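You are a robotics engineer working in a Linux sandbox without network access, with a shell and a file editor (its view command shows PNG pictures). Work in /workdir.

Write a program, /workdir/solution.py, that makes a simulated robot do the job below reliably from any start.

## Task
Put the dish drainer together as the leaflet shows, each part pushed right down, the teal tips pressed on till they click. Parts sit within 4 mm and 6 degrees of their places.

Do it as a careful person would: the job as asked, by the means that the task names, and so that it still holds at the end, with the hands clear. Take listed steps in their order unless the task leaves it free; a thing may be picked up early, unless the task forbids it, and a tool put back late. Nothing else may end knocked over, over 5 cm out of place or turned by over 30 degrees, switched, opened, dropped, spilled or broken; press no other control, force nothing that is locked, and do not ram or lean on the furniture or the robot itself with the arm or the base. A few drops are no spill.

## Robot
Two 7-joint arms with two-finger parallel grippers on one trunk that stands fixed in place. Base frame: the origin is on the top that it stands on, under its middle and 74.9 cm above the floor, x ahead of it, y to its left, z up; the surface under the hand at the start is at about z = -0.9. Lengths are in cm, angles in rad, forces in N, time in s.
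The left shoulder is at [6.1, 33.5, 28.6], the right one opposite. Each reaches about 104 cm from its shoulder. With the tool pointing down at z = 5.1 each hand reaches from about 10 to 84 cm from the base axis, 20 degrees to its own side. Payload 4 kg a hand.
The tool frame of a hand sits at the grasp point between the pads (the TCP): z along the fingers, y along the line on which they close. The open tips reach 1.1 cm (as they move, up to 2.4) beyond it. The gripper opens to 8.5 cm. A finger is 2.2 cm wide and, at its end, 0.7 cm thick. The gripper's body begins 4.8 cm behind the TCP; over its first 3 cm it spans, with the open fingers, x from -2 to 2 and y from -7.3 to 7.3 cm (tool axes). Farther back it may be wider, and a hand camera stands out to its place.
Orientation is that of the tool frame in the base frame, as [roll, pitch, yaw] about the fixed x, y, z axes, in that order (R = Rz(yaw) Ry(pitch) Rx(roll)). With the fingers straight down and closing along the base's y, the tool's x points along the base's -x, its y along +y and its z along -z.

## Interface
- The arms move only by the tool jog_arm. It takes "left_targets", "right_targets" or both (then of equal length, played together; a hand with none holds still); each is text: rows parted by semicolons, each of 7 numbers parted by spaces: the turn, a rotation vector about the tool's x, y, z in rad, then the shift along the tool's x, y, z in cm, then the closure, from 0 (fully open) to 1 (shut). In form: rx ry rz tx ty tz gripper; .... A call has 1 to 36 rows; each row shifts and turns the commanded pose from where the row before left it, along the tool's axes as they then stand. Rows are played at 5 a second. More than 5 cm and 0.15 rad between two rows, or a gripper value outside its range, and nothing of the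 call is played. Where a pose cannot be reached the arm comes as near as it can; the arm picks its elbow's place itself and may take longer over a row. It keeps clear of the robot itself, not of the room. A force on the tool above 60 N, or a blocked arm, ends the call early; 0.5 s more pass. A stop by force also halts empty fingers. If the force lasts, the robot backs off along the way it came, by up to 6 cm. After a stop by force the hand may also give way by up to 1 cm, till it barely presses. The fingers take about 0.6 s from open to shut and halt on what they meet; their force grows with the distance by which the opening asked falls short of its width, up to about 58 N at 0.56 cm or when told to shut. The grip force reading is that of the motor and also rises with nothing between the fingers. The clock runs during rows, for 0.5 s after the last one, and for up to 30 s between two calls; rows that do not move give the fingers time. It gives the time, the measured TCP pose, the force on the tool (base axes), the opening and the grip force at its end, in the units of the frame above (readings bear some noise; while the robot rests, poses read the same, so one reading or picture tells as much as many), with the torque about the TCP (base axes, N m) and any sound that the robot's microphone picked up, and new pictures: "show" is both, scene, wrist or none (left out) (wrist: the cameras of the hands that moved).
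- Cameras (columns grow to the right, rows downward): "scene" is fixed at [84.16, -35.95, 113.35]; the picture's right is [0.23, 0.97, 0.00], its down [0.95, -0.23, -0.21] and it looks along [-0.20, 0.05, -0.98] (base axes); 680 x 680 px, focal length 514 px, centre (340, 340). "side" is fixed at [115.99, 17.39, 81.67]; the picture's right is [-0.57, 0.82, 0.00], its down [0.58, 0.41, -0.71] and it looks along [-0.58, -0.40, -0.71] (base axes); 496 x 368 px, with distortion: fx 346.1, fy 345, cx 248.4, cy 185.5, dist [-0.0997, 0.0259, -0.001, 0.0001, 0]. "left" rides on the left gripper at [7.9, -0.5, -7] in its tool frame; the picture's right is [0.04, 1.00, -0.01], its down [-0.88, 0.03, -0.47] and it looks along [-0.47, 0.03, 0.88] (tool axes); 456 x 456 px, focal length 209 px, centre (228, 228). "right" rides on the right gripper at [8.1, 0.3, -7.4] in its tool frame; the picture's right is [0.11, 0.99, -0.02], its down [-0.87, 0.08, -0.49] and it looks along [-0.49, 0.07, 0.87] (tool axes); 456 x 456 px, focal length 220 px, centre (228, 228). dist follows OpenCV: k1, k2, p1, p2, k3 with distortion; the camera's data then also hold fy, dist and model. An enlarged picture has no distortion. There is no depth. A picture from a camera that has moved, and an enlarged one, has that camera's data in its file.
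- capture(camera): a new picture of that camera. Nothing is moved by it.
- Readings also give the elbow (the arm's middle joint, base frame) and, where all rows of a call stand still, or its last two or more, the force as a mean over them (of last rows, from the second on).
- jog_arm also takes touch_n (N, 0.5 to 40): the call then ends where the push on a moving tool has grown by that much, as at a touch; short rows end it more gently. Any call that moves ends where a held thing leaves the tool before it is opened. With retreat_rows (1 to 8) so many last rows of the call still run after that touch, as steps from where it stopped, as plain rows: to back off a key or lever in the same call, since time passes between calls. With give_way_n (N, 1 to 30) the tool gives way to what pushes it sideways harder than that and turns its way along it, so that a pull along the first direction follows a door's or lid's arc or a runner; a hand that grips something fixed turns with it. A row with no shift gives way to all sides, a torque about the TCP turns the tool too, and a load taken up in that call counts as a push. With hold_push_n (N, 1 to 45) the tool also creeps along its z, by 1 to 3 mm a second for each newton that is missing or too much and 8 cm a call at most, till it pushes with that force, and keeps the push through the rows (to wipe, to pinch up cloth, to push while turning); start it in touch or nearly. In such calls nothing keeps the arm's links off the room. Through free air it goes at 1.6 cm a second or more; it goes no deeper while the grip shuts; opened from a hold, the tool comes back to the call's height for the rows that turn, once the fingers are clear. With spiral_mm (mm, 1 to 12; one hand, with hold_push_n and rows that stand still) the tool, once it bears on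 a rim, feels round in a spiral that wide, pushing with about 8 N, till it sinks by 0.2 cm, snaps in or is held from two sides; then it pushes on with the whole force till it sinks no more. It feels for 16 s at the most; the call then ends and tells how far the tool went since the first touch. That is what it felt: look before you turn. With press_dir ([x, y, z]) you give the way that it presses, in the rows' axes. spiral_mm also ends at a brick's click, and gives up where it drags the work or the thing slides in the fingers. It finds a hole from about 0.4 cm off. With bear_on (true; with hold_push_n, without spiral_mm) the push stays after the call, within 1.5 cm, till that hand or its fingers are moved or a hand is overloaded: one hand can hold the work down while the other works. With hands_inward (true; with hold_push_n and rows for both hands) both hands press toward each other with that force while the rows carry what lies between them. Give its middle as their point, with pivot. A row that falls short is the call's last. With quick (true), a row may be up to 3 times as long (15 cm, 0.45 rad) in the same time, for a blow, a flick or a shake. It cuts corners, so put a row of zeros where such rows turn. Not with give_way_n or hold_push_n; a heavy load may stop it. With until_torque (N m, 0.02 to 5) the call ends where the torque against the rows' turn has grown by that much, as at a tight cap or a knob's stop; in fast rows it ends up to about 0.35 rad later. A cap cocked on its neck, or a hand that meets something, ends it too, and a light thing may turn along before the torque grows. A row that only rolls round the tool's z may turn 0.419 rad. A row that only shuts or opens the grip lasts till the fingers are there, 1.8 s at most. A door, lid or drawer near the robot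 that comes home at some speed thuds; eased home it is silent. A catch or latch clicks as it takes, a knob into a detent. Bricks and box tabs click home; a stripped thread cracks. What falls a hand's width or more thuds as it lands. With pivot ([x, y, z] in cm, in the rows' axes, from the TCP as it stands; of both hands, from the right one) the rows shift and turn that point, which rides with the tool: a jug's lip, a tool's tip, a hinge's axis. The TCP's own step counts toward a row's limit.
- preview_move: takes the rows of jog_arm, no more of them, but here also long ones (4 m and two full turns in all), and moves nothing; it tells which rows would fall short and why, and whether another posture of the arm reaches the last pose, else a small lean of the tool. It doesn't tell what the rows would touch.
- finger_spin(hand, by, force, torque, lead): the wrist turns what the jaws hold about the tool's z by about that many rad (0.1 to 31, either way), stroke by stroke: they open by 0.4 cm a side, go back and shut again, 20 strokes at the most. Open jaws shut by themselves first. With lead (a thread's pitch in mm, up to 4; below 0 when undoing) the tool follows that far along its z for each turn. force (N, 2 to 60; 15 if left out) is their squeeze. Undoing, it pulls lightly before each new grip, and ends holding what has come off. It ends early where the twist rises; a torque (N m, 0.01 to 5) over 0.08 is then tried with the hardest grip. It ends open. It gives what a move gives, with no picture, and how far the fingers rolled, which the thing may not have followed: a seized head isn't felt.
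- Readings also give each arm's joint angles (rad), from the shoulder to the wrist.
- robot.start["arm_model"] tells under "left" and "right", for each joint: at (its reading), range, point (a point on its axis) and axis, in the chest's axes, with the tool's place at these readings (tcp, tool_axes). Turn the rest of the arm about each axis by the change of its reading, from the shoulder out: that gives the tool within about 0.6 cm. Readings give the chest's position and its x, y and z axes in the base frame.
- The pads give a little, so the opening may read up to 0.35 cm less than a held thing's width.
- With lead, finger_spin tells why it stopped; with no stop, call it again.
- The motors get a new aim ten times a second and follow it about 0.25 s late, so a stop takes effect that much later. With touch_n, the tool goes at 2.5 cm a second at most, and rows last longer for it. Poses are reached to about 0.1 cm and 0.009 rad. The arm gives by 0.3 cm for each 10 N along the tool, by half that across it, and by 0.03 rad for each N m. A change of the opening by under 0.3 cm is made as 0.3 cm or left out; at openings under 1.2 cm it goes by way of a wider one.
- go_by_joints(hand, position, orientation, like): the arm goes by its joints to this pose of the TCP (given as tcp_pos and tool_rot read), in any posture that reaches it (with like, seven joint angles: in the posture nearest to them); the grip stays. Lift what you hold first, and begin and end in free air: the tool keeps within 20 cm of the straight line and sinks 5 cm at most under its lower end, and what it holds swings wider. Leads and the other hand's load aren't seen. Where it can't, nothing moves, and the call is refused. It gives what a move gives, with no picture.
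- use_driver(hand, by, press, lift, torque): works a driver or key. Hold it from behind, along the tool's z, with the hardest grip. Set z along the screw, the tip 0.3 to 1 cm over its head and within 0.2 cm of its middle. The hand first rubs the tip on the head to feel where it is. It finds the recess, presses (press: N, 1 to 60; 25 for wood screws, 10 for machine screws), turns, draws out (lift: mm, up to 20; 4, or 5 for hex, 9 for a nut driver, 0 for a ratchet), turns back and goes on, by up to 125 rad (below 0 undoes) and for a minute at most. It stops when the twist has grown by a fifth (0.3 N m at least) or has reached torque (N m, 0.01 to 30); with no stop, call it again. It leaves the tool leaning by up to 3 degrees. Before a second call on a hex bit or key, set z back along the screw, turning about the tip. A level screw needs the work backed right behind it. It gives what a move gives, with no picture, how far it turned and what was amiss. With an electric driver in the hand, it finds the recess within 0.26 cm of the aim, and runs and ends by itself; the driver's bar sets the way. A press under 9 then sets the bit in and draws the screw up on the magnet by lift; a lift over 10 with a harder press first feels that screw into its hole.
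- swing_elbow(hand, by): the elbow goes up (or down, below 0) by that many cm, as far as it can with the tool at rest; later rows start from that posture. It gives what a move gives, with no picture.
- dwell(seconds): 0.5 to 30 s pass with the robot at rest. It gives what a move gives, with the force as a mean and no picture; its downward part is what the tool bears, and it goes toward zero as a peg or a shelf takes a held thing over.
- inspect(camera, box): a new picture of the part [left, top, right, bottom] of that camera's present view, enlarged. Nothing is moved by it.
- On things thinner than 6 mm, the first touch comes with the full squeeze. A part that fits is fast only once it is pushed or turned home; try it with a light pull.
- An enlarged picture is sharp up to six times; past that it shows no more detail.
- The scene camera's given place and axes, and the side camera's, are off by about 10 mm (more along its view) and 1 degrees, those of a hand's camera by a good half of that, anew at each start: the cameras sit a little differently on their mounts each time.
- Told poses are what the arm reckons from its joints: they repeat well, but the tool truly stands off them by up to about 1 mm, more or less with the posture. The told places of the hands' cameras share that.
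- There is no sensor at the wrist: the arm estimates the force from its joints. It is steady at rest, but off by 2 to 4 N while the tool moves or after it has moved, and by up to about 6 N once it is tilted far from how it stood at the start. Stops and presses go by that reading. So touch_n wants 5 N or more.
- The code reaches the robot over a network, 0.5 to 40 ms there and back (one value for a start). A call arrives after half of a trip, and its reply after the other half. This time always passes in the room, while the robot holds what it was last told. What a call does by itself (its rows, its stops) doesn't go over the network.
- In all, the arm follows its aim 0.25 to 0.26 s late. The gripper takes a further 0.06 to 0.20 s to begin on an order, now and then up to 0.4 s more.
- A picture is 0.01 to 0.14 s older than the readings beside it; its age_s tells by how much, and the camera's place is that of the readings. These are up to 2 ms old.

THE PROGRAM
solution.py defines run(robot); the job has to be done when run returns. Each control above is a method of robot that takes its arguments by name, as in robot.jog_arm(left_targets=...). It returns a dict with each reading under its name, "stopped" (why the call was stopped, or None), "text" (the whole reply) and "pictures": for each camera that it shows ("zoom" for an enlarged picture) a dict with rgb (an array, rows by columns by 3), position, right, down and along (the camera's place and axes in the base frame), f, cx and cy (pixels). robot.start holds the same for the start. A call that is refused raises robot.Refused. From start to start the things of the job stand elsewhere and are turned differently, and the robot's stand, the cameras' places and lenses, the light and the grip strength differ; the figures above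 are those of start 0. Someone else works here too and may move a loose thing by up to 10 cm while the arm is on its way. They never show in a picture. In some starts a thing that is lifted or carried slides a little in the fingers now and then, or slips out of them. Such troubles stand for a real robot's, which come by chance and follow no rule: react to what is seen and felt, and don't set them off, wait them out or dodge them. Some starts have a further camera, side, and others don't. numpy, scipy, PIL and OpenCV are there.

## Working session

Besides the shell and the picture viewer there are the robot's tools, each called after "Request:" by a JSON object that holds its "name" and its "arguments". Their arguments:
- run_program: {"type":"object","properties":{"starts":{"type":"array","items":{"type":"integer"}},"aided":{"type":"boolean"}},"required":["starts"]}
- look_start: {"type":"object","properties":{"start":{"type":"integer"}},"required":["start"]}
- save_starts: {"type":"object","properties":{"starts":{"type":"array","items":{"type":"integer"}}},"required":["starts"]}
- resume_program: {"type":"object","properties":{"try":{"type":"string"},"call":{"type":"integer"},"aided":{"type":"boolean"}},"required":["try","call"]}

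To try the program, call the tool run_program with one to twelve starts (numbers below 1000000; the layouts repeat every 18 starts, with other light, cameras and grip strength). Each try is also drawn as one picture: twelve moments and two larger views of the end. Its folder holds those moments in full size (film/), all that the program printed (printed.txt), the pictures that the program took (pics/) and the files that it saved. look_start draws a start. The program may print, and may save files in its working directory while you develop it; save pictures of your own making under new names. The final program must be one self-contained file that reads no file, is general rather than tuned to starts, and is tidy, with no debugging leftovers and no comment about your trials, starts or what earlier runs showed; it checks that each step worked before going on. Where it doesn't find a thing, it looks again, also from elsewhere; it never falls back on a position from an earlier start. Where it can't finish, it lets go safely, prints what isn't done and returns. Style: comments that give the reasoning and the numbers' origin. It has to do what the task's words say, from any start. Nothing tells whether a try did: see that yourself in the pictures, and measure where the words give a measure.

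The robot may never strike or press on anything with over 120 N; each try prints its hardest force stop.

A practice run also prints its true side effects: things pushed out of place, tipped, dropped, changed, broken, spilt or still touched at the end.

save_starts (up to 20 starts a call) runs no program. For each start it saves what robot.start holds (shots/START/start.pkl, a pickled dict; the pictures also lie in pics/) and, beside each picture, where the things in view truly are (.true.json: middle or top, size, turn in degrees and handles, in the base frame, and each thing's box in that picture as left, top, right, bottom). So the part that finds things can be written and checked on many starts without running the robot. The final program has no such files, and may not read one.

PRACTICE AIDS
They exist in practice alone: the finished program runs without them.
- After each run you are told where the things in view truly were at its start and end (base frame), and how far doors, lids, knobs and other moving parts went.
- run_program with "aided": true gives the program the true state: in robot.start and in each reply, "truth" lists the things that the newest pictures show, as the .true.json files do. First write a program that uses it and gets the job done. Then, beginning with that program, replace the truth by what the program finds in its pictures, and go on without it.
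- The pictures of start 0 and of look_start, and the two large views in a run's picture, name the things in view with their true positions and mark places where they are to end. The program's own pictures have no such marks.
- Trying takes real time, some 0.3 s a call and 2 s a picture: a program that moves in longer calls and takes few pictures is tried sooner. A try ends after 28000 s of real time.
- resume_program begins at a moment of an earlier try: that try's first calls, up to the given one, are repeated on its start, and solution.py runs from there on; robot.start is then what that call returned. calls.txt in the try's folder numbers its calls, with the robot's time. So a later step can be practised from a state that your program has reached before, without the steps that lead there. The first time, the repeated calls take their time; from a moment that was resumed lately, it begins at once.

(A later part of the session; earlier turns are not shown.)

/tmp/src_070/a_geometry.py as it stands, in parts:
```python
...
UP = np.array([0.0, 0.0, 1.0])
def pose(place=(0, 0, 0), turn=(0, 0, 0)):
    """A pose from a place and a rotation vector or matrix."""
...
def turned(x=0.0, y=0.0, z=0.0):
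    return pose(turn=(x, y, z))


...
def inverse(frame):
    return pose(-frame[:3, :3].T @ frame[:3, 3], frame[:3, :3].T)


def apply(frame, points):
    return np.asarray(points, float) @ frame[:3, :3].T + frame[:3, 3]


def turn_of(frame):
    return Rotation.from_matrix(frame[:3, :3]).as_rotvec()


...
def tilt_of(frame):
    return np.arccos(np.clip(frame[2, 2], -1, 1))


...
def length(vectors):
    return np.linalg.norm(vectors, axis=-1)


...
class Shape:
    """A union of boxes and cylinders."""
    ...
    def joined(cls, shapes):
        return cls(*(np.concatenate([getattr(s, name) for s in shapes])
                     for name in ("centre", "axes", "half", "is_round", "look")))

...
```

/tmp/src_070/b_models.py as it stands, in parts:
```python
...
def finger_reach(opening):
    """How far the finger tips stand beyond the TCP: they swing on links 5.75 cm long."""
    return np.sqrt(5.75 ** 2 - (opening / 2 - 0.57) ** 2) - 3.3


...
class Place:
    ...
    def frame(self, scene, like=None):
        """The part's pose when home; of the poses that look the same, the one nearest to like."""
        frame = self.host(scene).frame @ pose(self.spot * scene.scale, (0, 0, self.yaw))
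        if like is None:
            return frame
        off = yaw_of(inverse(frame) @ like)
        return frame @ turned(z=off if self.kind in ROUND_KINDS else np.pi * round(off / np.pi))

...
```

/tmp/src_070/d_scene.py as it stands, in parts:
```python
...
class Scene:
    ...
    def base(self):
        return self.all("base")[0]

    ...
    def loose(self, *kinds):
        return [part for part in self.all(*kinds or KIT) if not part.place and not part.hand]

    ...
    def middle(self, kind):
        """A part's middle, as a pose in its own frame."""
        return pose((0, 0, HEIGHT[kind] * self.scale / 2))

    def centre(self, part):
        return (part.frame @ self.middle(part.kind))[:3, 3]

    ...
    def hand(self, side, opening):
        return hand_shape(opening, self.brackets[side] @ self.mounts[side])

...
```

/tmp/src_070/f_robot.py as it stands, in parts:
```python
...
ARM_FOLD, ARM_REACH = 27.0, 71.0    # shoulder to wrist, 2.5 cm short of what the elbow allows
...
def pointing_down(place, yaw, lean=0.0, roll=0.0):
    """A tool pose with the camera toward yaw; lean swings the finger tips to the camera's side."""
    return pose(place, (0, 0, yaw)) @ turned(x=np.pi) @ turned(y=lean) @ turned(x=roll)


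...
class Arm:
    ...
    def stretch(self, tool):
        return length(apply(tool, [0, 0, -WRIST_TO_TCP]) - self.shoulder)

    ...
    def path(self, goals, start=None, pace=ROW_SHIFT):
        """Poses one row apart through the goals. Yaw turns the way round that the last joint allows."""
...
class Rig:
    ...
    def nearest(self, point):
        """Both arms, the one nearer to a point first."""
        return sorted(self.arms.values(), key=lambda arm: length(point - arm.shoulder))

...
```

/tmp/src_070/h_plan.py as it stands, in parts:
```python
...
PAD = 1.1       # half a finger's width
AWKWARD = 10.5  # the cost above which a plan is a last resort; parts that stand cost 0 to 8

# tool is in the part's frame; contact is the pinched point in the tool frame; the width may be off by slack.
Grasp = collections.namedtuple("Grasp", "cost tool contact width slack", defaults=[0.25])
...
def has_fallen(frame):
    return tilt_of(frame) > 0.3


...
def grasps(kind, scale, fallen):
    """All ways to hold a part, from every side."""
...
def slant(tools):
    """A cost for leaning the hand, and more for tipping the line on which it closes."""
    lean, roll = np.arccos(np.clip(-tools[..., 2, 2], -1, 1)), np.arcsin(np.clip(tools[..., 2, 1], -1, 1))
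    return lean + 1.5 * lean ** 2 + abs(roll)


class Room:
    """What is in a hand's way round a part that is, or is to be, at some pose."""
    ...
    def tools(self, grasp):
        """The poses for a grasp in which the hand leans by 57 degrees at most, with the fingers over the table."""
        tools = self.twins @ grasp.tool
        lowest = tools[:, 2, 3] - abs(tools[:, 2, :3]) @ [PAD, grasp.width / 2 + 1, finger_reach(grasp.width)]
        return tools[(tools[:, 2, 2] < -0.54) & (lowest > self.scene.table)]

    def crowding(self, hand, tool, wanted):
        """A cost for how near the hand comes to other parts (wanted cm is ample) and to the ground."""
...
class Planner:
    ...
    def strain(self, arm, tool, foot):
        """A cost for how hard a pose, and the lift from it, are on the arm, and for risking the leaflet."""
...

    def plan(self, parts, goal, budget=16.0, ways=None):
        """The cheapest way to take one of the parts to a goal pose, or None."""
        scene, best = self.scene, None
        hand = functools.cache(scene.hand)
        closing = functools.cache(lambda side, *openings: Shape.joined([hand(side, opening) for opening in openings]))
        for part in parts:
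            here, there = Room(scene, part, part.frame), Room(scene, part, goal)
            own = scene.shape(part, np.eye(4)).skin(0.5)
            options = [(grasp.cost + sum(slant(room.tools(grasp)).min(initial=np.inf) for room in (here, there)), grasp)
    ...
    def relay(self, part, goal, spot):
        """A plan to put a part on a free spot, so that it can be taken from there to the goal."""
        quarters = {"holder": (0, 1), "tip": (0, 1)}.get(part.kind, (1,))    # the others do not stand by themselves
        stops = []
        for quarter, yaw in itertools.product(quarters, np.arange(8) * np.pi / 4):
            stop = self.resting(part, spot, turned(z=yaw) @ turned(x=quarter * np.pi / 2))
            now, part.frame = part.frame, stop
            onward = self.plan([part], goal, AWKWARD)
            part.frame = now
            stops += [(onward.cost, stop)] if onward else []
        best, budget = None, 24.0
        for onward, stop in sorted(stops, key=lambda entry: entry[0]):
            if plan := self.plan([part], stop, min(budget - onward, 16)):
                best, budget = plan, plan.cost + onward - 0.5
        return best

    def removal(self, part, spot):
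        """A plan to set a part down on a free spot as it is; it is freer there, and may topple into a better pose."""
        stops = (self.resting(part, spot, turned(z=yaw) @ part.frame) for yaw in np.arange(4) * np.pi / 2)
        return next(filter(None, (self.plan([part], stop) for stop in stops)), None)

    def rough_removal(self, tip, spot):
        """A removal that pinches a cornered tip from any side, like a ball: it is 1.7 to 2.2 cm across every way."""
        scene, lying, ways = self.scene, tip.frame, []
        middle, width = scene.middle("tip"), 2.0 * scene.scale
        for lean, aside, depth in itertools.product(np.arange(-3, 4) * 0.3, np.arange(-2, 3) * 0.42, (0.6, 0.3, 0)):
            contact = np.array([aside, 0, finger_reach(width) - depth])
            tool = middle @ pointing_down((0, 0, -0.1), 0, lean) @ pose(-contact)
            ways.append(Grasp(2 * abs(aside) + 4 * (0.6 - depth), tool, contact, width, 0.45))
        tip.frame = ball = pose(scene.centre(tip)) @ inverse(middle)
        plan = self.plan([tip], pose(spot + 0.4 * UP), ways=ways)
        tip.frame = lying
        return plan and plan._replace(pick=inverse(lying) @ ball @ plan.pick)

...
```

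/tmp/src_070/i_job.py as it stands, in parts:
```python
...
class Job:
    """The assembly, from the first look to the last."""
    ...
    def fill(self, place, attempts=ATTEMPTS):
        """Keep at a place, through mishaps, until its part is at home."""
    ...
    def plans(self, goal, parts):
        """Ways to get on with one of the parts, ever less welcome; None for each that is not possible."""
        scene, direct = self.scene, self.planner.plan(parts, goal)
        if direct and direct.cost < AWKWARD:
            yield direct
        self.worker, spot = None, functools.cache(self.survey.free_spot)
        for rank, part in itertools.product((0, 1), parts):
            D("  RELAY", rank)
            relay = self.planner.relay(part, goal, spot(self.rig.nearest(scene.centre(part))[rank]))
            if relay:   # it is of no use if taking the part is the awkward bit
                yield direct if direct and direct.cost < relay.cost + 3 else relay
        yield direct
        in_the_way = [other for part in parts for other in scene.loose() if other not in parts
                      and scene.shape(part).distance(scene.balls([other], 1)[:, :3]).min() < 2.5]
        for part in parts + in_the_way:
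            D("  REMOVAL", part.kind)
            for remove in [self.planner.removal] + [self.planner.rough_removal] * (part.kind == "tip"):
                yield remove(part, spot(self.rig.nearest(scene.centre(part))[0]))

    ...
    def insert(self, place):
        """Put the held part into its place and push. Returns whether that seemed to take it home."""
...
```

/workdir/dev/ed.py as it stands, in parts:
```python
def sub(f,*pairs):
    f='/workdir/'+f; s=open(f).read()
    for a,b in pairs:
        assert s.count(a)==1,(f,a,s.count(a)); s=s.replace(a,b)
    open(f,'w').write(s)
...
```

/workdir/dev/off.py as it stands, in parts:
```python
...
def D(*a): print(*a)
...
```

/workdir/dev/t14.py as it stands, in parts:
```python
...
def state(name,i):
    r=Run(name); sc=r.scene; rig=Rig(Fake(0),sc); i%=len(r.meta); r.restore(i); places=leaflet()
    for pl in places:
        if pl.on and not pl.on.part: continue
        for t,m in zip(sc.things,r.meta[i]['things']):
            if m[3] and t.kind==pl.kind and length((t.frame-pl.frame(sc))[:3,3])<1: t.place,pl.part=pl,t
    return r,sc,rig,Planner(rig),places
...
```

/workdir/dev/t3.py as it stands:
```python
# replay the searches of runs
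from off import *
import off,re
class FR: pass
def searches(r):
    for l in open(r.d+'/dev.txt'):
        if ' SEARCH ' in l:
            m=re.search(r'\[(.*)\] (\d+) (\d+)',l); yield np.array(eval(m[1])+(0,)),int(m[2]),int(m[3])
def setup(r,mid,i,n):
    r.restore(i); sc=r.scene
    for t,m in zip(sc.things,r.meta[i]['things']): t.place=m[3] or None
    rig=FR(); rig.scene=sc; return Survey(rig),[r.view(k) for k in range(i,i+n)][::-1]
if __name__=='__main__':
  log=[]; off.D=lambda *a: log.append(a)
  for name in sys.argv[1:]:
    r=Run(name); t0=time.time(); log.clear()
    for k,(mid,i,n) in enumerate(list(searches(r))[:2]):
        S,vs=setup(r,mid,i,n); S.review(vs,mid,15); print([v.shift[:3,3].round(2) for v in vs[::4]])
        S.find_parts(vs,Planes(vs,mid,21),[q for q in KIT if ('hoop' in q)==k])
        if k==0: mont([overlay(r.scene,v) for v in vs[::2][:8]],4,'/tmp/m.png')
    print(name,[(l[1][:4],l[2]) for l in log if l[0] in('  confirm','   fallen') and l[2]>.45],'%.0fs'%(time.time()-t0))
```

View /tmp/m.png

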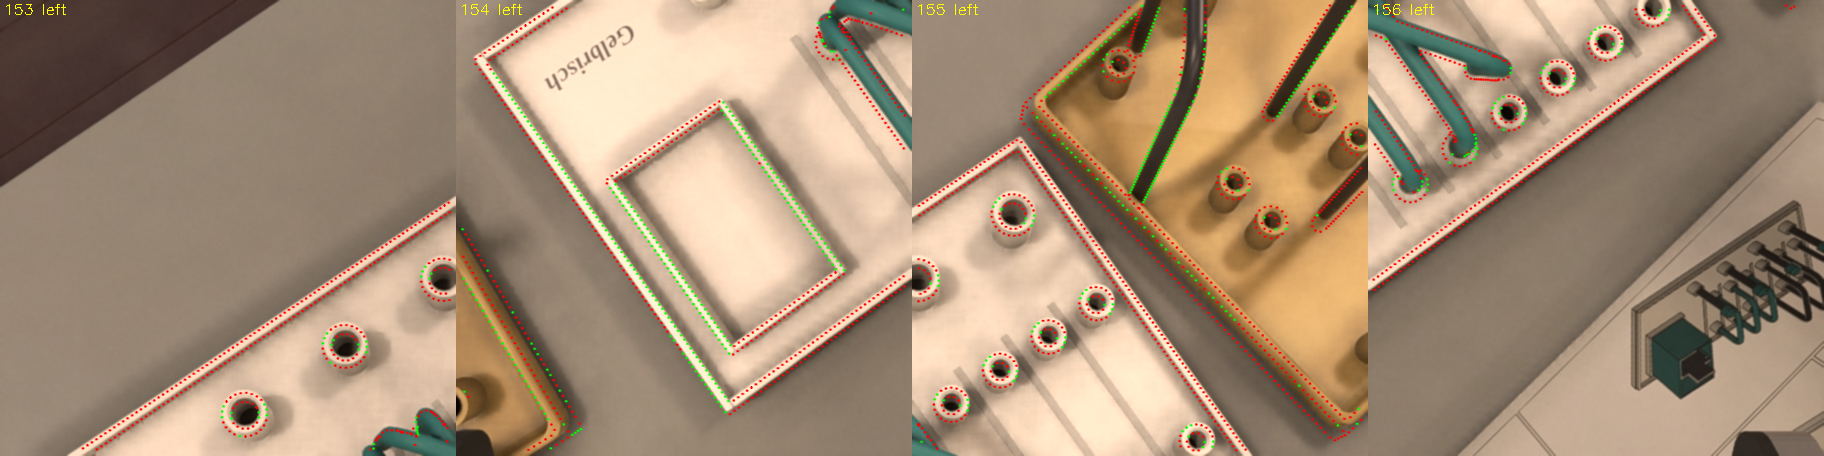

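```bash
cd /workdir; sed -n 1,260p src/f_robot.py
```

```text
# --------------------------------------------------------------------------
# The robot: arms, paths and cameras.
# --------------------------------------------------------------------------

WIDE = 8.5              # the gripper's full opening
UPPER_ARM, FOREARM, WRIST_TO_TCP = 42.1, 31.4, 30.95    # from the arm model
ARM_FOLD, ARM_REACH = 27.0, 71.0    # shoulder to wrist, 2.5 cm short of what the elbow allows
JOINT_STIFFNESS = np.array([970.0] * 4 + [420.0] * 3)   # N m / rad, from how the tool gives under a push
AXIAL_GIVE = 0.03       # cm / N along the tool, as stated for the robot
TOUCH = 9.0             # N; the force reading is off by up to 4 N either way in motion
ROW_SHIFT, ROW_TURN, ROWS_A_CALL = 4.5, 0.14, 36    # a little under jog_arm's limits


class Trouble(Exception):
    """A step did not go as planned."""


class OutOfReach(Trouble):
    """An arm fell short of a pose in its present posture."""


def pointing_down(place, yaw, lean=0.0, roll=0.0):
    """A tool pose with the camera toward yaw; lean swings the finger tips to the camera's side."""
    return pose(place, (0, 0, yaw)) @ turned(x=np.pi) @ turned(y=lean) @ turned(x=roll)


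def upright(tool, height):
    return pointing_down((*tool[:2, 3], height), yaw_of(tool))


class Arm:
    """One arm: what it can reach, and its moves, given as poses in the base frame."""

    def __init__(self, rig, side, model, chest):
        self.rig, self.side = rig, side
        self.zero, self.limits = np.array(model["at"]), np.array(model["range"])
        self.points = apply(chest, model["point"])
        self.axes = unit(np.array(model["axis"]) @ chest[:3, :3].T)
        self.zero_tool = chest @ pose(model["tcp"], Rotation.from_matrix(np.array(model["tool_axes"]).T).as_matrix())
        self.shoulder = np.append(self.points[0, :2], self.points[1, 2])
        self.asked_opening, self.push = min(self.opening, WIDE), 0.0
        # Rows add to the commanded pose, which is not told. It is kept here as the running
        # mean of the readings, each of which scatters round it by some 0.4 mm.
        self.aim, self.readings_in_aim = self.tool, 1

    def reading(self, name):
        return self.rig.state[f"{self.side}_{name}"]

    @property
    def tool(self):
        return pose(self.reading("tcp_pos"), Rotation.from_euler("xyz", self.reading("tool_rot")).as_matrix())

    @property
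    def joints(self):
        return np.array(self.reading("joint angles"))

    @property
    def opening(self):
        return self.reading("gripper_width")

    # ---- Kinematics

    def chain(self, joints):
        """The tool's pose and each joint's point and axis at these angles."""
        frame, points, axes = np.eye(4), [], []
        for point, axis, change in zip(self.points, self.axes, joints - self.zero):
            points.append(apply(frame, point))
            axes.append(frame[:3, :3] @ axis)
            turn = cv2.Rodrigues(axis * change)[0]
            frame = frame @ pose(point - turn @ point, turn)
        return frame @ self.zero_tool, np.array(points), np.array(axes)

    def slope(self, joints):
        """The tool's pose, and how it shifts (m) and turns for each radian of each joint."""
        tool, points, axes = self.chain(joints)
        return tool, np.r_[np.cross(axes, tool[:3, 3] - points).T / 100, axes.T]

    def bearing(self, place):
        return np.arctan2(*(np.asarray(place)[1::-1] - self.shoulder[1::-1]))

    def twist(self, tool):
        """The camera's yaw off straight outward; the last joint is about mid-range at 0."""
        return wrap(yaw_of(tool) - self.bearing(tool[:3, 3]))

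    def stretch(self, tool):
        return length(apply(tool, [0, 0, -WRIST_TO_TCP]) - self.shoulder)

    def reaches(self, tool):
        """Whether no joint is near its end, and the upper arm rises enough to pass over a leaflet."""
        if abs(self.twist(tool)) > 2.6 or length((self.within_reach(tool) - tool)[:3, 3]) > 0.15:
            return False
        joints = self.upright_posture(tool)
        return joints[1] < 1.2 and (abs(joints[4:]) < self.limits[4:, 1] - 0.15).all()

    def within_reach(self, tool):
        """The pose, shifted level toward or away from the shoulder if the arm needs that."""
        *level, height = apply(tool, [0, 0, -WRIST_TO_TCP]) - self.shoulder
        nearest, farthest = np.sqrt(np.maximum(np.square([ARM_FOLD, ARM_REACH]) - height ** 2, 24 ** 2))
        level, outward = np.array(level), unit(tool[:2, 3] - self.shoulder[:2])
        shift = outward * max(nearest - level @ outward, 0) - unit(level) * max(length(level) - farthest, 0)
        return pose((*shift, 0)) @ tool

    def upright_posture(self, tool):
        """The joint angles for a pose, with the elbow straight up and the forearm least rolled."""
        wrist = apply(tool, [0, 0, -WRIST_TO_TCP])
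        span, bearing, links = self.stretch(tool), self.bearing(wrist), np.array([UPPER_ARM, FOREARM])
        corners = np.arccos(np.clip((links ** 2 + span ** 2 - links[::-1] ** 2) / (2 * links * span), -1, 1))
        upper, fore = np.arccos((wrist - self.shoulder)[2] / span) + corners * [-1, 1]      # from the vertical
        hand = turned(y=-fore) @ turned(z=-bearing) @ tool
        roll = wrap(2 * np.arctan2(hand[1, 2], hand[0, 2])) / 2
        hand, sense = turned(z=-roll) @ hand, np.sign(self.axes[0, 2])     # the arms are mirror images
        return np.array([sense * bearing, upper, 0, fore - upper, -sense * roll,
                         np.arctan2(hand[0, 2], hand[2, 2]), sense * np.arctan2(hand[1, 0], -hand[1, 1])])

    def sag(self, joints):
        """How much higher the elbow could stand with the hand where it is."""
        shoulder, elbow, wrist = self.chain(joints)[1][[1, 3, 5]]
        line = unit(wrist - shoulder)
        spoke = elbow - shoulder - (elbow - shoulder) @ line * line
        return length(spoke) * length(line[:2]) - spoke[2]

    def postures(self, path, joints=None):
        """The joint angles along a path; like the controller, by the least joint motion."""
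        joints, out = self.joints if joints is None else joints, []
        for goal in path:
            for _ in range(3):
                tool, slope = self.slope(joints)
                miss = np.r_[(goal[:3, 3] - tool[:3, 3]) / 100, turn_of(goal @ inverse(tool))]
                joints = joints + slope.T @ np.linalg.solve(slope @ slope.T + 1e-5 * np.eye(6), miss)
            out.append(joints)
        return np.array(out)

    def skeleton(self, joints):
        """Points along the arm, from the shoulder to the finger tips and out to the camera."""
        tool, points, _ = self.chain(joints)
        corners = [points[1], points[3], points[5], tool[:3, 3], apply(tool, [7, 0, -10])]
        return np.concatenate([np.linspace(a, b, 7) for a, b in zip(corners, corners[1:])])

    def path(self, goals, start=None, pace=ROW_SHIFT):
        """Poses one row apart through the goals. Yaw turns the way round that the last joint allows."""
        poses, here = [], self.aim if start is None else start
        for goal in goals:
            spin = (self.twist(goal) + self.bearing(goal[:3, 3])) - (self.twist(here) + self.bearing(here[:3, 3]))
            if abs(wrap(spin)) < 0.2:
                spin = wrap(spin)
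            rest = turn_of(inverse(here) @ turned(z=-spin) @ goal)
            shift = goal[:3, 3] - here[:3, 3]
            count = int(np.ceil(max(length(shift) / pace, (abs(spin) + length(rest)) / ROW_TURN, 1e-6)))
            poses += [pose(here[:3, 3] + share * shift, (turned(z=share * spin) @ here @ turned(*share * rest))[:3, :3])
                      for share in np.arange(1, count + 1) / count]
            here = goal
        return poses

    # ---- Motion

    def play(self, poses, **options):
        """Command the poses, one a row. Returns why that was stopped, or None."""
        steps = [inverse(a) @ b for a, b in zip([self.aim] + poses, poses)]
        rows = [" ".join(f"{v:.5f}" for v in (*turn_of(step), *step[:3, 3], 1 - self.asked_opening / WIDE))
                for step in steps]
        self.aim = poses[-1]
        for first in range(0, len(rows), ROWS_A_CALL):
            targets = {f"{self.side}_targets": "; ".join(rows[first:first + ROWS_A_CALL])}
            stopped = self.rig.call("jog_arm", **targets, **options)["stopped"]
            if stopped:
                self.aim, self.readings_in_aim = self.tool, 0
                return stopped
        return None

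    def move(self, *goals, opening=None, pace=ROW_SHIFT, rest=0):
        """Go through free air by the goals, then rest for some rows."""
        if opening is not None:
            self.asked_opening = float(np.clip(opening, 0, WIDE))
        poses = self.path(goals or [self.aim], pace=pace)
        poses += poses[-1:] * rest
        while poses:
            # Left to itself the elbow drifts sideways and down on long turns, so these are broken to raise it.
            sags = map(self.sag, self.postures(poses))
            count = next((i for i, sag in enumerate(sags) if i > 5 and sag > 7), len(poses))
            stopped, poses = self.play(poses[:count]), poses[count:]
            miss = inverse(self.aim) @ self.tool
            self.readings_in_aim = 1 if length(miss[:3, 3]) > 0.25 else min(self.readings_in_aim + 1, 6)
            self.aim = self.aim @ pose(miss[:3, 3] / self.readings_in_aim, turn_of(miss) / self.readings_in_aim)
            if stopped:
                raise Trouble(f"the {self.side} arm {stopped}")
            if length(miss[:3, 3]) > 1.5 or length(turn_of(miss)) > 0.06:
                self.aim, self.readings_in_aim = self.tool, 1
                raise OutOfReach(f"the {self.side} arm did not reach its goal")
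            if count > 5 and self.sag(self.joints) > 4:
                D("  SWING", self.side, "%.1f" % self.sag(self.joints), self.joints)
                self.rig.call("swing_elbow", hand=self.side, by=self.sag(self.joints))
                D("  swung", "%.1f" % self.sag(self.joints), self.joints, (self.tool - self.aim)[:3, 3])

    def settle(self, goal):
        """After a stop the commanded pose is unknown: read it off, then go to the goal from there."""
        for _ in range(0 if self.readings_in_aim else 2):
            self.move(goal)

    def lower(self, goal, way=UP, pace=0.5):
        """Come down a line to a goal or to a touch. Returns by how much the tool stays short.

        Friction in the joints can pass for a touch, so only a second stop at the same spot counts.
        """
        short = np.inf
        while stopped := self.play(self.path([goal], pace=pace), touch_n=TOUCH):
            if "blocked" in stopped:
                raise Trouble(f"the {self.side} arm {stopped}")
            last, short = short, (self.tool - goal)[:3, 3] @ way
            self.aim = pose(short * way) @ goal     # a stop leaves the commanded pose on its line
            if short > last - 0.15 or short < 0.1:
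                return min(short, last)
        return (self.tool - goal)[:3, 3] @ way

    def bear(self, force, aside=0):
        """Push straight down with a force for about a second, while moving aside by a vector.

        The joints give like springs, so a plain push would also shove the work sideways by a
        third of the force. The aim is shifted and turned by just what they will give.
        """
        (tool, slope), relief = self.slope(self.joints), self.push - force
        shift, turn = relief * (slope @ (slope[2] / JOINT_STIFFNESS)).reshape(2, 3)
        shift = (100 * shift + relief * AXIAL_GIVE * tool[2, 2] * tool[:3, 2]) * [1, 1, 0] + aside
        # The push closes about half of its gap in each row, and the rows keep step with it.
        poses = [pose(self.aim[:3, 3] + by * shift, (turned(*by * turn) @ self.aim)[:3, :3])
                 for by in (0.4, 0.7, 0.9, 1, 1)]
        stopped = self.play(poses, hold_push_n=max(force, 1), press_dir=(-self.aim[2, :3]).tolist())
        self.push = 0 if stopped else force
        self.aim, self.readings_in_aim = raised(self.aim, self.tool[2, 3] - self.aim[2, 3]), 0

    def sway(self, across):
        """Keep the push up, and urge the held part ever harder to either side. Returns whether it sank.

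        In a tight fit, friction keeps a part from sliding down the bevel that is to centre it.
        A centimetre aside puts some 7 N on the divider's foot, a third of what would tip the holder.
        """
        height = self.tool[2, 3]
        for aside in (0.6, -0.6, 1, -1, 1.5, -1.5):
            for way in (aside, -aside):
                if not self.push:   # a stop has ended it
                    return False
                self.bear(self.push, way * across)
                D("  sway", way, self.tool[:3, 3], self.reading("force"), self.opening)
            if self.tool[2, 3] < height - 0.3:
                return True
        return False

    def ease(self, keep):
        """Take the push off but for some newtons, so that nothing springs away when it is let go."""
        for _ in range(2):
            if self.push > keep or self.reading("force")[2] > keep + 2.5:
                self.bear(keep)
        self.push = 0
        if not keep:
            self.move(raised(self.aim, 0.1))    # the last newton, which the controller has to keep

    def travel(self, goal, height, **settings):
        """Go up to a height if below it, across with the hand upright, and down to the goal."""
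        over = [self.within_reach(upright(end, height)) for end in (self.aim, goal) if end[2, 3] < height - 0.5]
```

```bash
cd /workdir/dev; cat > t117.py <<'E'
from t14 import *
import time
r=Run('070_start117')
for call in (237,300,394,520):
    i=max(i for i,m in enumerate(r.meta) if m['call']<=call)
    _,sc,rig,P,places=state('070_start117',i)
    part=sc.loose('low hoop')[0]; goal=places[2].frame(sc)
    print(call,(inverse(goal)@part.frame)[:3,3],turn_of(inverse(places[2].frame(sc,part.frame))@part.frame),tilt_of(part.frame))
    for fallen in (False,True):
        t0=time.time(); p=P.plan([part],goal,ways=grasps(part.kind,sc.scale,fallen))
        print('  ',fallen,'%.0fs'%(time.time()-t0),p and (round(p.cost,1),p.arm.side,round(p.opening,1),apply(p.pick,p.grasp.contact),(part.frame@p.pick)[:3,2]))
E
timeout 400 python3 t117.py 2>&1 | cut -c1-200
```

```text
237 [-1.752 -2.258  0.765] [-0.049 -0.206  0.641] 0.20751303508809812
   False 3s None
   True 5s (3.5, 'left', 1.8, array([-3.929, -0.   ,  4.322]), array([ 0.206,  0.013, -0.979]))
300 [-1.766 -2.263  0.75 ] [-0.049 -0.206  0.643] 0.20766515449083894
   False 3s None
   True 4s (3.5, 'left', 1.8, array([-3.929,  0.   ,  4.322]), array([ 0.206,  0.012, -0.979]))
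394 [-1.766 -2.268  0.756] [-0.049 -0.206  0.642] 0.20785099707174742
   False 3s None
   True 5s (3.5, 'left', 1.8, array([-3.929,  0.   ,  4.322]), array([ 0.206,  0.012, -0.978]))
520 [-1.762 -2.259  0.804] [-0.049 -0.206  0.642] 0.2080158717811959
   False 3s None
   True 5s (3.4, 'left', 1.8, array([-3.929, -0.   ,  4.322]), array([ 0.206,  0.012, -0.978]))
```

```bash
cd /workdir/dev; cat > t131.py <<'E'
from t14 import *
import time
r,sc,rig,P,places=state('070_start130',444)
part=min(sc.loose('tip'),key=lambda t:length((t.frame-sc.base.frame)[:3,3]))
lying=part.frame; middle,width=sc.middle('tip'),2.0*sc.scale
part.frame=pose(sc.centre(part))@inverse(middle)
room=Room(sc,part,part.frame); out=[]; t0=time.time()
hands={(s,g):Shape.joined([sc.hand(s,width+2*g),sc.hand(s,width)]) for s in ('left','right') for g in (.5,.3)}
for lean,roll,aside,depth in itertools.product(np.arange(-2,3)*0.1,np.arange(-3,4)*0.1,np.arange(-2,3)*.42,(.6,.3,0,-.2)):
    contact=np.array([aside,0,finger_reach(width)-depth])
    g=Grasp(2*abs(aside)+4*(.6-depth),middle@pointing_down((0,0,-.1),0,lean,roll)@pose(-contact),contact,width,.45)
    for tool in room.tools(g):
        st=[round(P.strain(a,tool,room.foot),1) for a in rig.arms.values()]
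        for gap in (.5,):
            c=room.crowding(hands['left',gap],tool,1.0)
            if c<np.inf:
                out.append((round(g.cost+c+slant(tool),1),round(c,1),gap,round(lean,1),round(roll,1),round(aside,2),depth,(inverse(sc.base.frame)@tool)[:3,1].round(2).tolist(),st,[round(a.stretch(tool),1) for a in rig.arms.values()]))
print(len(out),time.time()-t0,ARM_REACH); [print(o) for o in sorted(out)[:8]]
print('reachable'); [print(o) for o in sorted(o for o in out if min(o[-2])<99)[:12]]
E
timeout 400 python3 t131.py 2>&1 | cut -c1-200
```

```text
46 12.65820860862732 71.0
(6.2, 1.0, 0.5, 0.2, 0.0, 0.84, -0.2, [1.0, 0.09, 0.0], [inf, inf], [75.7, 78.6])
(6.2, 1.2, 0.5, 0.1, 0.0, 0.84, -0.2, [1.0, 0.09, 0.0], [inf, inf], [73.2, 75.5])
(6.3, 2.0, 0.5, -0.2, 0.0, -0.42, -0.2, [-1.0, -0.09, -0.0], [inf, inf], [75.4, 78.3])
(6.3, 2.0, 0.5, 0.2, 0.0, 0.42, -0.2, [1.0, 0.09, 0.0], [inf, inf], [75.4, 78.3])
(6.4, 1.2, 0.5, 0.1, 0.1, 0.84, -0.2, [0.99, 0.1, -0.1], [inf, inf], [71.1, 76.3])
(6.6, 2.4, 0.5, 0.1, 0.0, 0.84, 0, [1.0, 0.09, 0.0], [inf, inf], [73.2, 75.4])
(6.8, 1.7, 0.5, -0.2, 0.0, -0.84, -0.2, [-1.0, -0.09, -0.0], [inf, inf], [75.7, 78.6])
(6.9, 2.6, 0.5, 0.1, 0.1, 0.42, -0.2, [0.99, 0.1, -0.1], [inf, inf], [70.7, 75.9])
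reachable
(7.7, 2.6, 0.5, 0.0, 0.1, 0.84, -0.2, [0.99, 0.09, -0.1], [1.1, inf], [68.5, 73.1])
(7.9, 3.6, 0.5, 0.0, 0.1, 0.84, 0, [0.99, 0.09, -0.1], [1.1, inf], [68.5, 73.1])
(8.1, 3.0, 0.5, 0.0, -0.1, -0.84, -0.2, [-0.99, -0.09, 0.1], [0.5, inf], [68.5, 73.1])
(9.6, 5.3, 0.5, 0.0, -0.1, -0.84, 0, [-0.99, -0.09, 0.1], [0.5, inf], [68.5, 73.1])
```

```bash
cd /workdir; python3 - <<'E'
import sys; sys.path.insert(0,'dev')
from ed import sub
sub('src/h_plan.py',
("""        for lean, aside, depth in itertools.product(np.arange(-3, 4) * 0.3, np.arange(-2, 3) * 0.42, (0.6, 0.3, 0)):
            contact = np.array([aside, 0, finger_reach(width) - depth])
            tool = middle @ pointing_down((0, 0, -0.1), 0, lean) @ pose(-contact)
""","""        # Behind a peg at the end of the arm's reach, a tenth of a radian either way decides.
        slants = [*itertools.product((0, 0.1, -0.1), repeat=2), *((0.3 * step, 0) for step in (1, -1, 2, -2, 3, -3))]
        for (lean, roll), aside, depth in itertools.product(slants, np.arange(-2, 3) * 0.42, (0.6, 0.3, 0)):
            contact = np.array([aside, 0, finger_reach(width) - depth])
            tool = middle @ pointing_down((0, 0, -0.1), 0, lean, roll) @ pose(-contact)
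"""))
sub('src/i_job.py',
("""        scene, direct = self.scene, self.planner.plan(parts, goal)
""","""        scene, direct = self.scene, self.planner.plan(parts, goal)
        for part in parts:      # one that stands hard against another may have to be taken like a fallen one
            if not direct and not has_fallen(part.frame):
                direct = self.planner.plan([part], goal, ways=grasps(part.kind, scene.scale, fallen=True))
"""))
E
cd dev; cat > t132.py <<'E'
from t14 import *
import time
r,sc,rig,P,places=state('070_start130',444)
part=min(sc.loose('tip'),key=lambda t:length((t.frame-sc.base.frame)[:3,3]))
spot=np.array([42,20,sc.table]); goal=places[14].frame(sc)
def show(tag):
    t0=time.time(); a=P.removal(part,spot); t1=time.time(); b=a or P.rough_removal(part,spot)
    print(tag,'removal' if a else 'rough' if b else None,b and (round(b.cost,1),b.arm.side,b.grasp.contact.round(2),round(b.opening,1)),'%.0f %.0f'%(t1-t0,time.time()-t1),flush=True)
show('as is')
for x,y,yaw in eval(sys.argv[1]):
    part.frame=sc.base.frame@pose(np.array([x,y,2.26])*sc.scale,(0,0,yaw))@turned(y=np.pi/2)@inverse(sc.middle('tip'))
    show((x,y,yaw))
E
(timeout 500 python3 t132.py "[(4.5,-8.6,0),(1.75,-8.7,0),(-1,-8.6,0),(-3,-8.7,0),(-6.5,-8.6,0),(-12,-8.6,0)]" > /tmp/a.txt 2>&1 &) ; timeout 500 python3 t132.py "[(3,-8.2,.5),(1.75,-6.6,1),(0.9,-6.6,1.57),(-1,-4.7,0),(-3.7,-3.5,.3),(-13.7,-8.6,0)]" > /tmp/b.txt 2>&1; sleep 20; cat /tmp/a.txt /tmp/b.txt | cut -c1-200
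```

```text
as is None None 7 6
(4.5, -8.6, 0) None None 7 7
(1.75, -8.7, 0) None None 8 6
(-1, -8.6, 0) None None 7 5
(-3, -8.7, 0) None None 7 6
(-6.5, -8.6, 0) None None 7 5
(-12, -8.6, 0) None None 6 4
as is None None 7 6
(3, -8.2, 0.5) None None 6 6
(1.75, -6.6, 1) None None 6 9
(0.9, -6.6, 1.57) None None 6 8
(-1, -4.7, 0) removal (15.4, 'right', array([0.85, 0.  , 2.22]), 3.4) 2 0
(-3.7, -3.5, 0.3) None None 7 11
(-13.7, -8.6, 0) rough (16.0, 'right', array([0.  , 0.  , 2.43]), 3.7) 6 5
```

```bash
cd /workdir; diff -r src /tmp/src_070 | head -30; cd dev; sed -i 's/^def show(tag):/_plan=Planner.plan\nPlanner.plan=lambda s,parts,goal,budget=16.0,ways=None: _plan(s,parts,goal,30.0 if ways else budget,ways)\ndef show(tag):/; s/b and (round(b.cost,1),/b and (round(b.cost,1),Room(sc,part,part.frame).covered,/' t132.py
(timeout 300 python3 t132.py "[(4.5,-8.6,0),(1.75,-8.7,0),(-1,-8.6,0),(-3,-8.7,0),(-6.5,-8.6,0),(-12,-8.6,0)]" > /tmp/a.txt 2>&1 &) ; timeout 300 python3 t132.py "[(3,-8.2,.5),(1.75,-6.6,1),(0.9,-6.6,1.57),(-1,-4.7,0),(-3.7,-3.5,.3),(-13.7,-8.6,0)]" > /tmp/b.txt 2>&1; sleep 5; cat /tmp/a.txt /tmp/b.txt | cut -c1-200
```

```text
diff -r src/h_plan.py /tmp/src_070/h_plan.py
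232,234c232
<         # Behind a peg at the end of the arm's reach, a tenth of a radian either way decides.
<         slants = [*itertools.product((0, 0.1, -0.1), repeat=2), *((0.3 * step, 0) for step in (1, -1, 2, -2, 3, -3))]
<         for (lean, roll), aside, depth in itertools.product(slants, np.arange(-2, 3) * 0.42, (0.6, 0.3, 0)):
---
>         for lean, aside, depth in itertools.product(np.arange(-3, 4) * 0.3, np.arange(-2, 3) * 0.42, (0.6, 0.3, 0)):
236c234
<             tool = middle @ pointing_down((0, 0, -0.1), 0, lean, roll) @ pose(-contact)
---
>             tool = middle @ pointing_down((0, 0, -0.1), 0, lean) @ pose(-contact)
diff -r src/i_job.py /tmp/src_070/i_job.py
218,220d217
<         for part in parts:      # one that stands hard against another may have to be taken like a fallen one
<             if not direct and not has_fallen(part.frame):
<                 direct = self.planner.plan([part], goal, ways=grasps(part.kind, scene.scale, fallen=True))
as is rough (19.6, False, 'left', array([0.84, 0.  , 2.43]), 3.7) 7 6
(4.5, -8.6, 0) rough (18.1, False, 'left', array([0.84, 0.  , 2.43]), 3.7) 7 6
(1.75, -8.7, 0) rough (20.6, False, 'right', array([0.84, 0.  , 2.43]), 3.7) 8 5
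(-1, -8.6, 0) None None 6 5
(-3, -8.7, 0) rough (19.6, False, 'right', array([-0.42,  0.  ,  2.43]), 3.7) 7 5
(-6.5, -8.6, 0) None None 6 5
(-12, -8.6, 0) None None 6 4
as is rough (19.6, False, 'left', array([0.84, 0.  , 2.43]), 3.7) 7 6
(3, -8.2, 0.5) rough (19.6, False, 'left', array([-0.42,  0.  ,  2.43]), 3.7) 6 6
(1.75, -6.6, 1) rough (16.6, False, 'right', array([0.42, 0.  , 1.83]), 3.7) 6 9
(0.9, -6.6, 1.57) rough (16.9, False, 'right', array([-0.42,  0.  ,  1.83]), 3.7) 5 8
(-1, -4.7, 0) removal (15.4, False, 'right', array([0.85, 0.  , 2.22]), 3.4) 2 0
(-3.7, -3.5, 0.3) rough (17.3, False, 'right', array([-0.84,  0.  ,  2.13]), 3.1) 7 10
(-13.7, -8.6, 0) rough (16.0, False, 'right', array([0.  , 0.  , 2.43]), 3.7) 6 5
```

```bash
cd /workdir; python3 - <<'E'
import sys; sys.path.insert(0,'dev')
from ed import sub
sub('src/h_plan.py',
("""AWKWARD = 10.5  # the cost above which a plan is a last resort; parts that stand cost 0 to 8
""","""AWKWARD = 10.5  # the cost above which a detour is looked for; parts that stand cost 0 to 8
CRAMPED = 16.0  # the most that a plan may cost, as long as there is another way
UTMOST = 24.0   # what it comes to with a millimetre to spare everywhere and only a pad's corner on the part
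"""),
("def plan(self, parts, goal, budget=16.0, ways=None):","def plan(self, parts, goal, budget=CRAMPED, ways=None):"),
("best, budget = None, 24.0","best, budget = None, UTMOST"),
("min(budget - onward, 16)","min(budget - onward, CRAMPED)"),
("def removal(self, part, spot):","def removal(self, part, spot, budget):"),
("(self.plan([part], stop) for stop in stops)","(self.plan([part], stop, budget) for stop in stops)"),
("def rough_removal(self, tip, spot):","def rough_removal(self, tip, spot, budget):"),
("self.plan([tip], pose(spot + 0.4 * UP), ways=ways)","self.plan([tip], pose(spot + 0.4 * UP), budget, ways)"))
sub('src/i_job.py',
("""        for part in parts + in_the_way:
            D("  REMOVAL", part.kind)""","""        for budget, part in itertools.product((CRAMPED, UTMOST), parts + in_the_way):
            D("  REMOVAL", part.kind, budget)"""),
("yield remove(part, spot(self.rig.nearest(scene.centre(part))[0]))","yield remove(part, spot(self.rig.nearest(scene.centre(part))[0]), budget)"))
E
cat > /tmp/one.py <<'E'

def _one(self):
    self.fill(next(p for p in self.places if not p.part), attempts=6)
Job.assemble=_one
E
cd dev; python3 resume.py 070_start130:915 070_start117:237 /tmp/one.py; cd ..; sed -n '913,918p' runs/070_start130/calls.txt | cut -c1-120; sed -n '235,240p' runs/070_start117/calls.txt | cut -c1-120
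```

```text
913 1394.5 s go_by_joints
914 1396.4 s jog_arm
915 1396.4 s inspect
916 1419.0 s jog_arm
917 1422.3 s jog_arm
918 1422.3 s inspect
235 340.9 s jog_arm
236 343.0 s jog_arm
237 343.0 s inspect
238 366.3 s jog_arm
239 369.4 s jog_arm
240 369.4 s inspect
```

Request:
{"name": "resume_program", "arguments": {"try": "070_start130", "call": 915}}

```text
start 130: the program ran to its end; ended at 1575 s after 100 calls; force stops 0; side effects: none; picture: runs/073_start130/film.png
truly, at the start (base frame, cm): drainer base middle [60.7, -4.0, 1.1], turned 100.0 degrees; tall black hoop middle [69.9, -44.1, 5.5], turned -58.0 degrees; tall black hoop middle [75.5, -35.0, 5.5], turned -74.0 degrees; tall black hoop middle [63.1, -33.1, 5.5], turned 139.0 degrees; low teal hoop middle [78.8, -39.3, 3.6], turned 137.0 degrees; low teal hoop middle [65.3, -38.1, 3.6], turned -11.0 degrees; low teal hoop middle [71.9, -26.5, 3.6], turned 159.0 degrees; black peg middle [69.5, 20.2, 4.9], turned -50.0 degrees; black peg middle [65.1, 21.0, 4.9], turned -43.0 degrees; black peg middle [58.9, 19.0, 4.9], turned 123.0 degrees; black peg middle [54.2, 16.8, 4.9], turned -31.0 degrees; cutlery holder middle [54.1, 29.1, 4.4], turned 16.0 degrees; black divider middle [67.6, 33.3, 5.5], turned 105.0 degrees; teal tip middle [70.3, 24.9, 0.9], turned -41.0 degrees; teal tip middle [63.5, 25.0, 0.9], turned -139.0 degrees; teal tip middle [58.0, 21.8, 0.9], turned -155.0 degrees
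truly, at the end (base frame, cm): drainer base middle [60.5, -4.1, 1.1], turned 100.0 degrees; tall black hoop middle [58.7, -12.0, 6.4], turned -80.0 degrees; tall black hoop middle [59.7, -17.6, 6.4], turned 100.0 degrees; tall black hoop middle [59.3, -14.8, 6.5], turned -80.0 degrees; low teal hoop middle [58.2, -9.1, 4.6], turned 100.0 degrees; low teal hoop middle [57.7, -6.2, 4.6], turned -80.0 degrees; low teal hoop middle [57.2, -3.4, 4.6], turned 100.0 degrees; black peg middle [66.4, 1.7, 5.8], turned -56.0 degrees; black peg middle [67.4, -3.9, 5.8], turned -63.0 degrees; black peg middle [68.4, -9.5, 5.8], turned 103.0 degrees; black peg middle [69.3, -15.1, 5.8], turned -66.0 degrees; cutlery holder middle [55.6, 5.7, 5.3], turned 100.0 degrees; black divider middle [55.6, 5.7, 6.9], turned 99.0 degrees; teal tip middle [67.4, -3.8, 10.7], turned -2.0 degrees; teal tip middle [38.4, 37.9, 0.3], turned 40.0 degrees; teal tip middle [68.4, -9.5, 10.8], turned 111.0 degrees
Not fitted: 1 x tip
```

```bash
cd /workdir; grep -v "push\|lookout" runs/073_start130/dev.txt | cut -c1-170 | head -50
```

```text
   0.0 #0   RELAY 0
1402.0 #3   RELAY 1
1416.8 #6   REMOVAL tip 16.0
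1416.8 #6 === PLAN 14 tip left cost 9.0 at [68.075  0.574  1.926] lean 0.10 0.10 open 3.7 [0.84  0.    2.431]
1449.2 #9 pre-grasp 0.97 39 [ 0.003 -0.049 -0.001] [ 0.001 -0.     0.013]
1453.7 #12 pre-grasp 0.92 39 [ 0.003 -0.007 -0.002] [ 0.002 -0.     0.017]
1459.2 #16 gripped 2.24 of 2.07 [-2.7, 0.8, 3.6] [-0.025 -0.009  0.108]
1477.4 #21    > jog_arm {'touch_n': 9.0} stopped in row 15 (left hand): touch; the  {}
1478.7 #22    > jog_arm {'touch_n': 9.0} stopped in row 4 (left hand): touch; the c {}
1478.7 #22   set down -0.5894567650184683
1498.6 #52 SEARCH [37.902, 38.659] 4 20
1498.6 #52   missing {}
1498.6 #52 === PLAN 14 tip left cost 1.8 at [70.345 24.831  0.08 ] lean 0.16 0.15 open 3.4 [0.    0.    2.142]
1508.9 #56 pre-grasp 0.94 83 [ 0.031  0.017 -0.   ] [-0.  0.  0.]
1514.2 #59 pre-grasp 0.92 87 [ 0.006  0.006 -0.   ] [-0.  0.  0.]
1518.6 #62 gripped 1.73 of 1.76 [-0.8, 0.7, -0.3] [-0.079 -0.077 -0.037]
1525.0 #67   BASE refound 0.6647727272727273 [0.202 0.027 0.042] 0.0032378967347153065
1525.0 #69   sight 2 1.73 peg 1.00/180 base 0.67/503 tip 1.00/31 [-0.02 -0.   -0.  ] [0. 0. 0.]
1530.7 #72   sight 2 1.73 peg 1.00/164 base 0.78/350 tip 1.00/29 [ 0.03  0.01 -0.02] [-0.001  0.008  0.   ]
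1533.2 #74   touch 0.90 [0.002 0.027 0.898] [-0.4, 2.2, 2.1]
1552.9 #87   ease 0.0 [0.002 0.107 0.018] [0.5, 0.5, 5.7]
1558.0 #93   BASE refound 0.6781512605042017 [ 0.058 -0.006  0.072] 0.0013158043365180117
1558.0 #95   CHECK 0.94 0 [ 0.065  0.012 -0.186] tilt 0.005 tip base [60.491 -4.131 -0.503]
1574.8 #99 real 2401 s; calls 309 s of which pictures 33 s (36)
```

View /workdir/runs/073_start130/film.png

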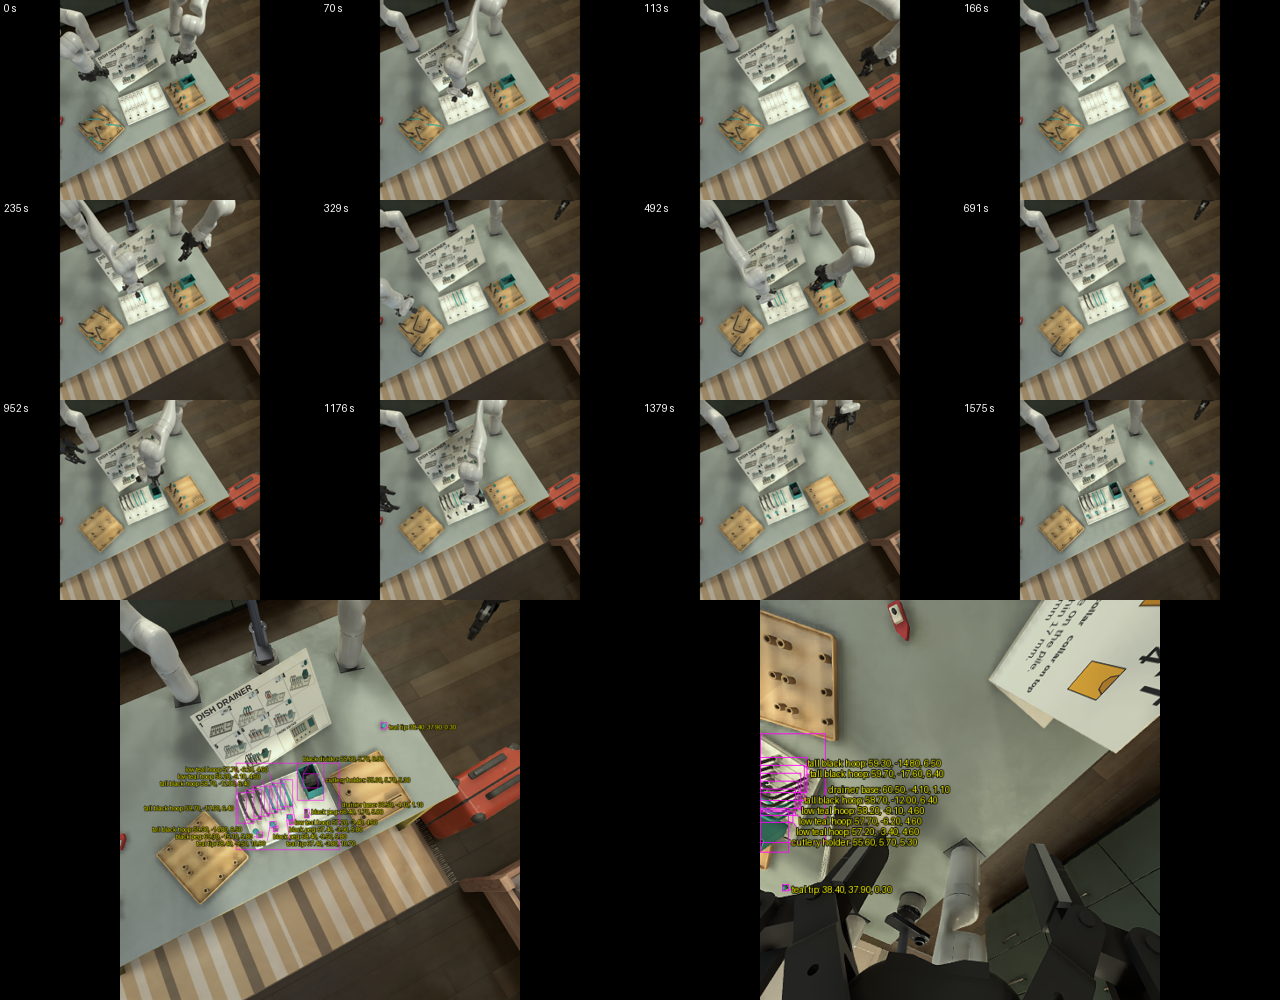

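```bash
cd /workdir/dev; sed -i 's/spot=np.array(\[42,20,sc.table\])/spot=np.array([37.9,38.6,sc.table])/; s/P.removal(part,spot)/P.removal(part,spot,16)/; s/P.rough_removal(part,spot)/P.rough_removal(part,spot,24)/' t132.py
(timeout 200 python3 t132.py "[(4.5,-8.6,0),(1.75,-8.7,0),(-1,-8.6,0),(-3,-8.7,0)]" > /tmp/a.txt 2>&1 &) ; timeout 200 python3 t132.py "[(3,-8.2,.5),(1.75,-6.6,1),(0.9,-6.6,1.57),(-3.7,-3.5,.3),(-13.7,-8.6,0)]" > /tmp/b.txt 2>&1; sleep 5; cat /tmp/a.txt /tmp/b.txt | cut -c1-200; grep -n "def free_spot" -A32 ../src/g_survey.py
```

```text
as is rough (9.0, False, 'left', array([0.84, 0.  , 2.43]), 3.7) 7 7
(4.5, -8.6, 0) rough (7.6, False, 'left', array([0.84, 0.  , 2.43]), 3.7) 7 6
(1.75, -8.7, 0) rough (10.3, False, 'left', array([0.84, 0.  , 2.43]), 3.7) 8 6
(-1, -8.6, 0) None None 7 6
(-3, -8.7, 0) None None 8 6
as is rough (9.0, False, 'left', array([0.84, 0.  , 2.43]), 3.7) 7 7
(3, -8.2, 0.5) rough (9.0, False, 'left', array([-0.42,  0.  ,  2.43]), 3.7) 6 6
(1.75, -6.6, 1) rough (7.2, False, 'left', array([-0.42,  0.  ,  1.83]), 3.7) 6 9
(0.9, -6.6, 1.57) removal (14.9, False, 'right', array([-0.45,  0.  ,  2.22]), 3.4) 1 0
(-3.7, -3.5, 0.3) rough (7.0, False, 'left', array([-0.84,  0.  ,  2.13]), 3.1) 7 11
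(-13.7, -8.6, 0) None None 6 5
342:    def free_spot(self, arm):
343-        """The plainest patch of table, 20 cm wide, between an arm and the tray on its side."""
344-        scene, side = self.scene, np.sign(arm.shoulder[1])
345-        middle = np.array([max(scene.base.frame[0, 3] - 22, 28), scene.base.frame[1, 3] + 40 * side, scene.table])
346-        self.park(self.rig.other(arm))
347-        eye = np.append(middle[:2], OVER_LEAFLET + 16)
348-        arm.travel(arm.within_reach(arm.looking_at(middle, eye, arm.bearing(middle))), OVER_LEAFLET + 6)
349-        planes = Planes(self.rig.look(arm.side), middle, 26)
350-        layers = np.array([planes.slice(feature, scene.table) for feature in ("blue", "teal")])
351-        bare = np.nanmedian(layers[:, 80:-80, 80:-80], (1, 2), keepdims=True)
352-        odd = np.nan_to_num(abs(layers - bare), nan=0.1).sum(0)
353-        known = scene.balls([thing for thing in scene.things if not thing.hand], 2)[:, :2]
354-        marks = planes.corner + np.argwhere(ndimage.uniform_filter(odd, 10).T[::10, ::10] > 0.4) * 10 * CELL
355-        scene.clutter[arm.side] = [(*mark, scene.table + height, 1.5) for mark in marks
356-                                   if length(known - mark).min() > 3 for height in (4, 7)]
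357-        odd, taken = ndimage.uniform_filter(odd, int(20 / CELL)), np.r_[known, marks]
358-
359-        def cost(spot):
360-            x, y = ((spot[:2] - planes.corner) / CELL).astype(int)
361-            return (odd[y, x] + 0.004 * length(spot - middle) + 0.05 * max(0, 10 - length(taken - spot[:2]).min())
362-                    + 0.015 * max(0, 36 - length(spot[:2] - arm.shoulder[:2]))
363-                    + 0.03 * max(0, 38 - abs(spot[1] - scene.base.frame[1, 3])))    # toward the leaflet
364-
365-        return min((middle + [x, y, 0] for x in range(-10, 15, 2) for y in range(-8, 15, 2)), key=cost)
```

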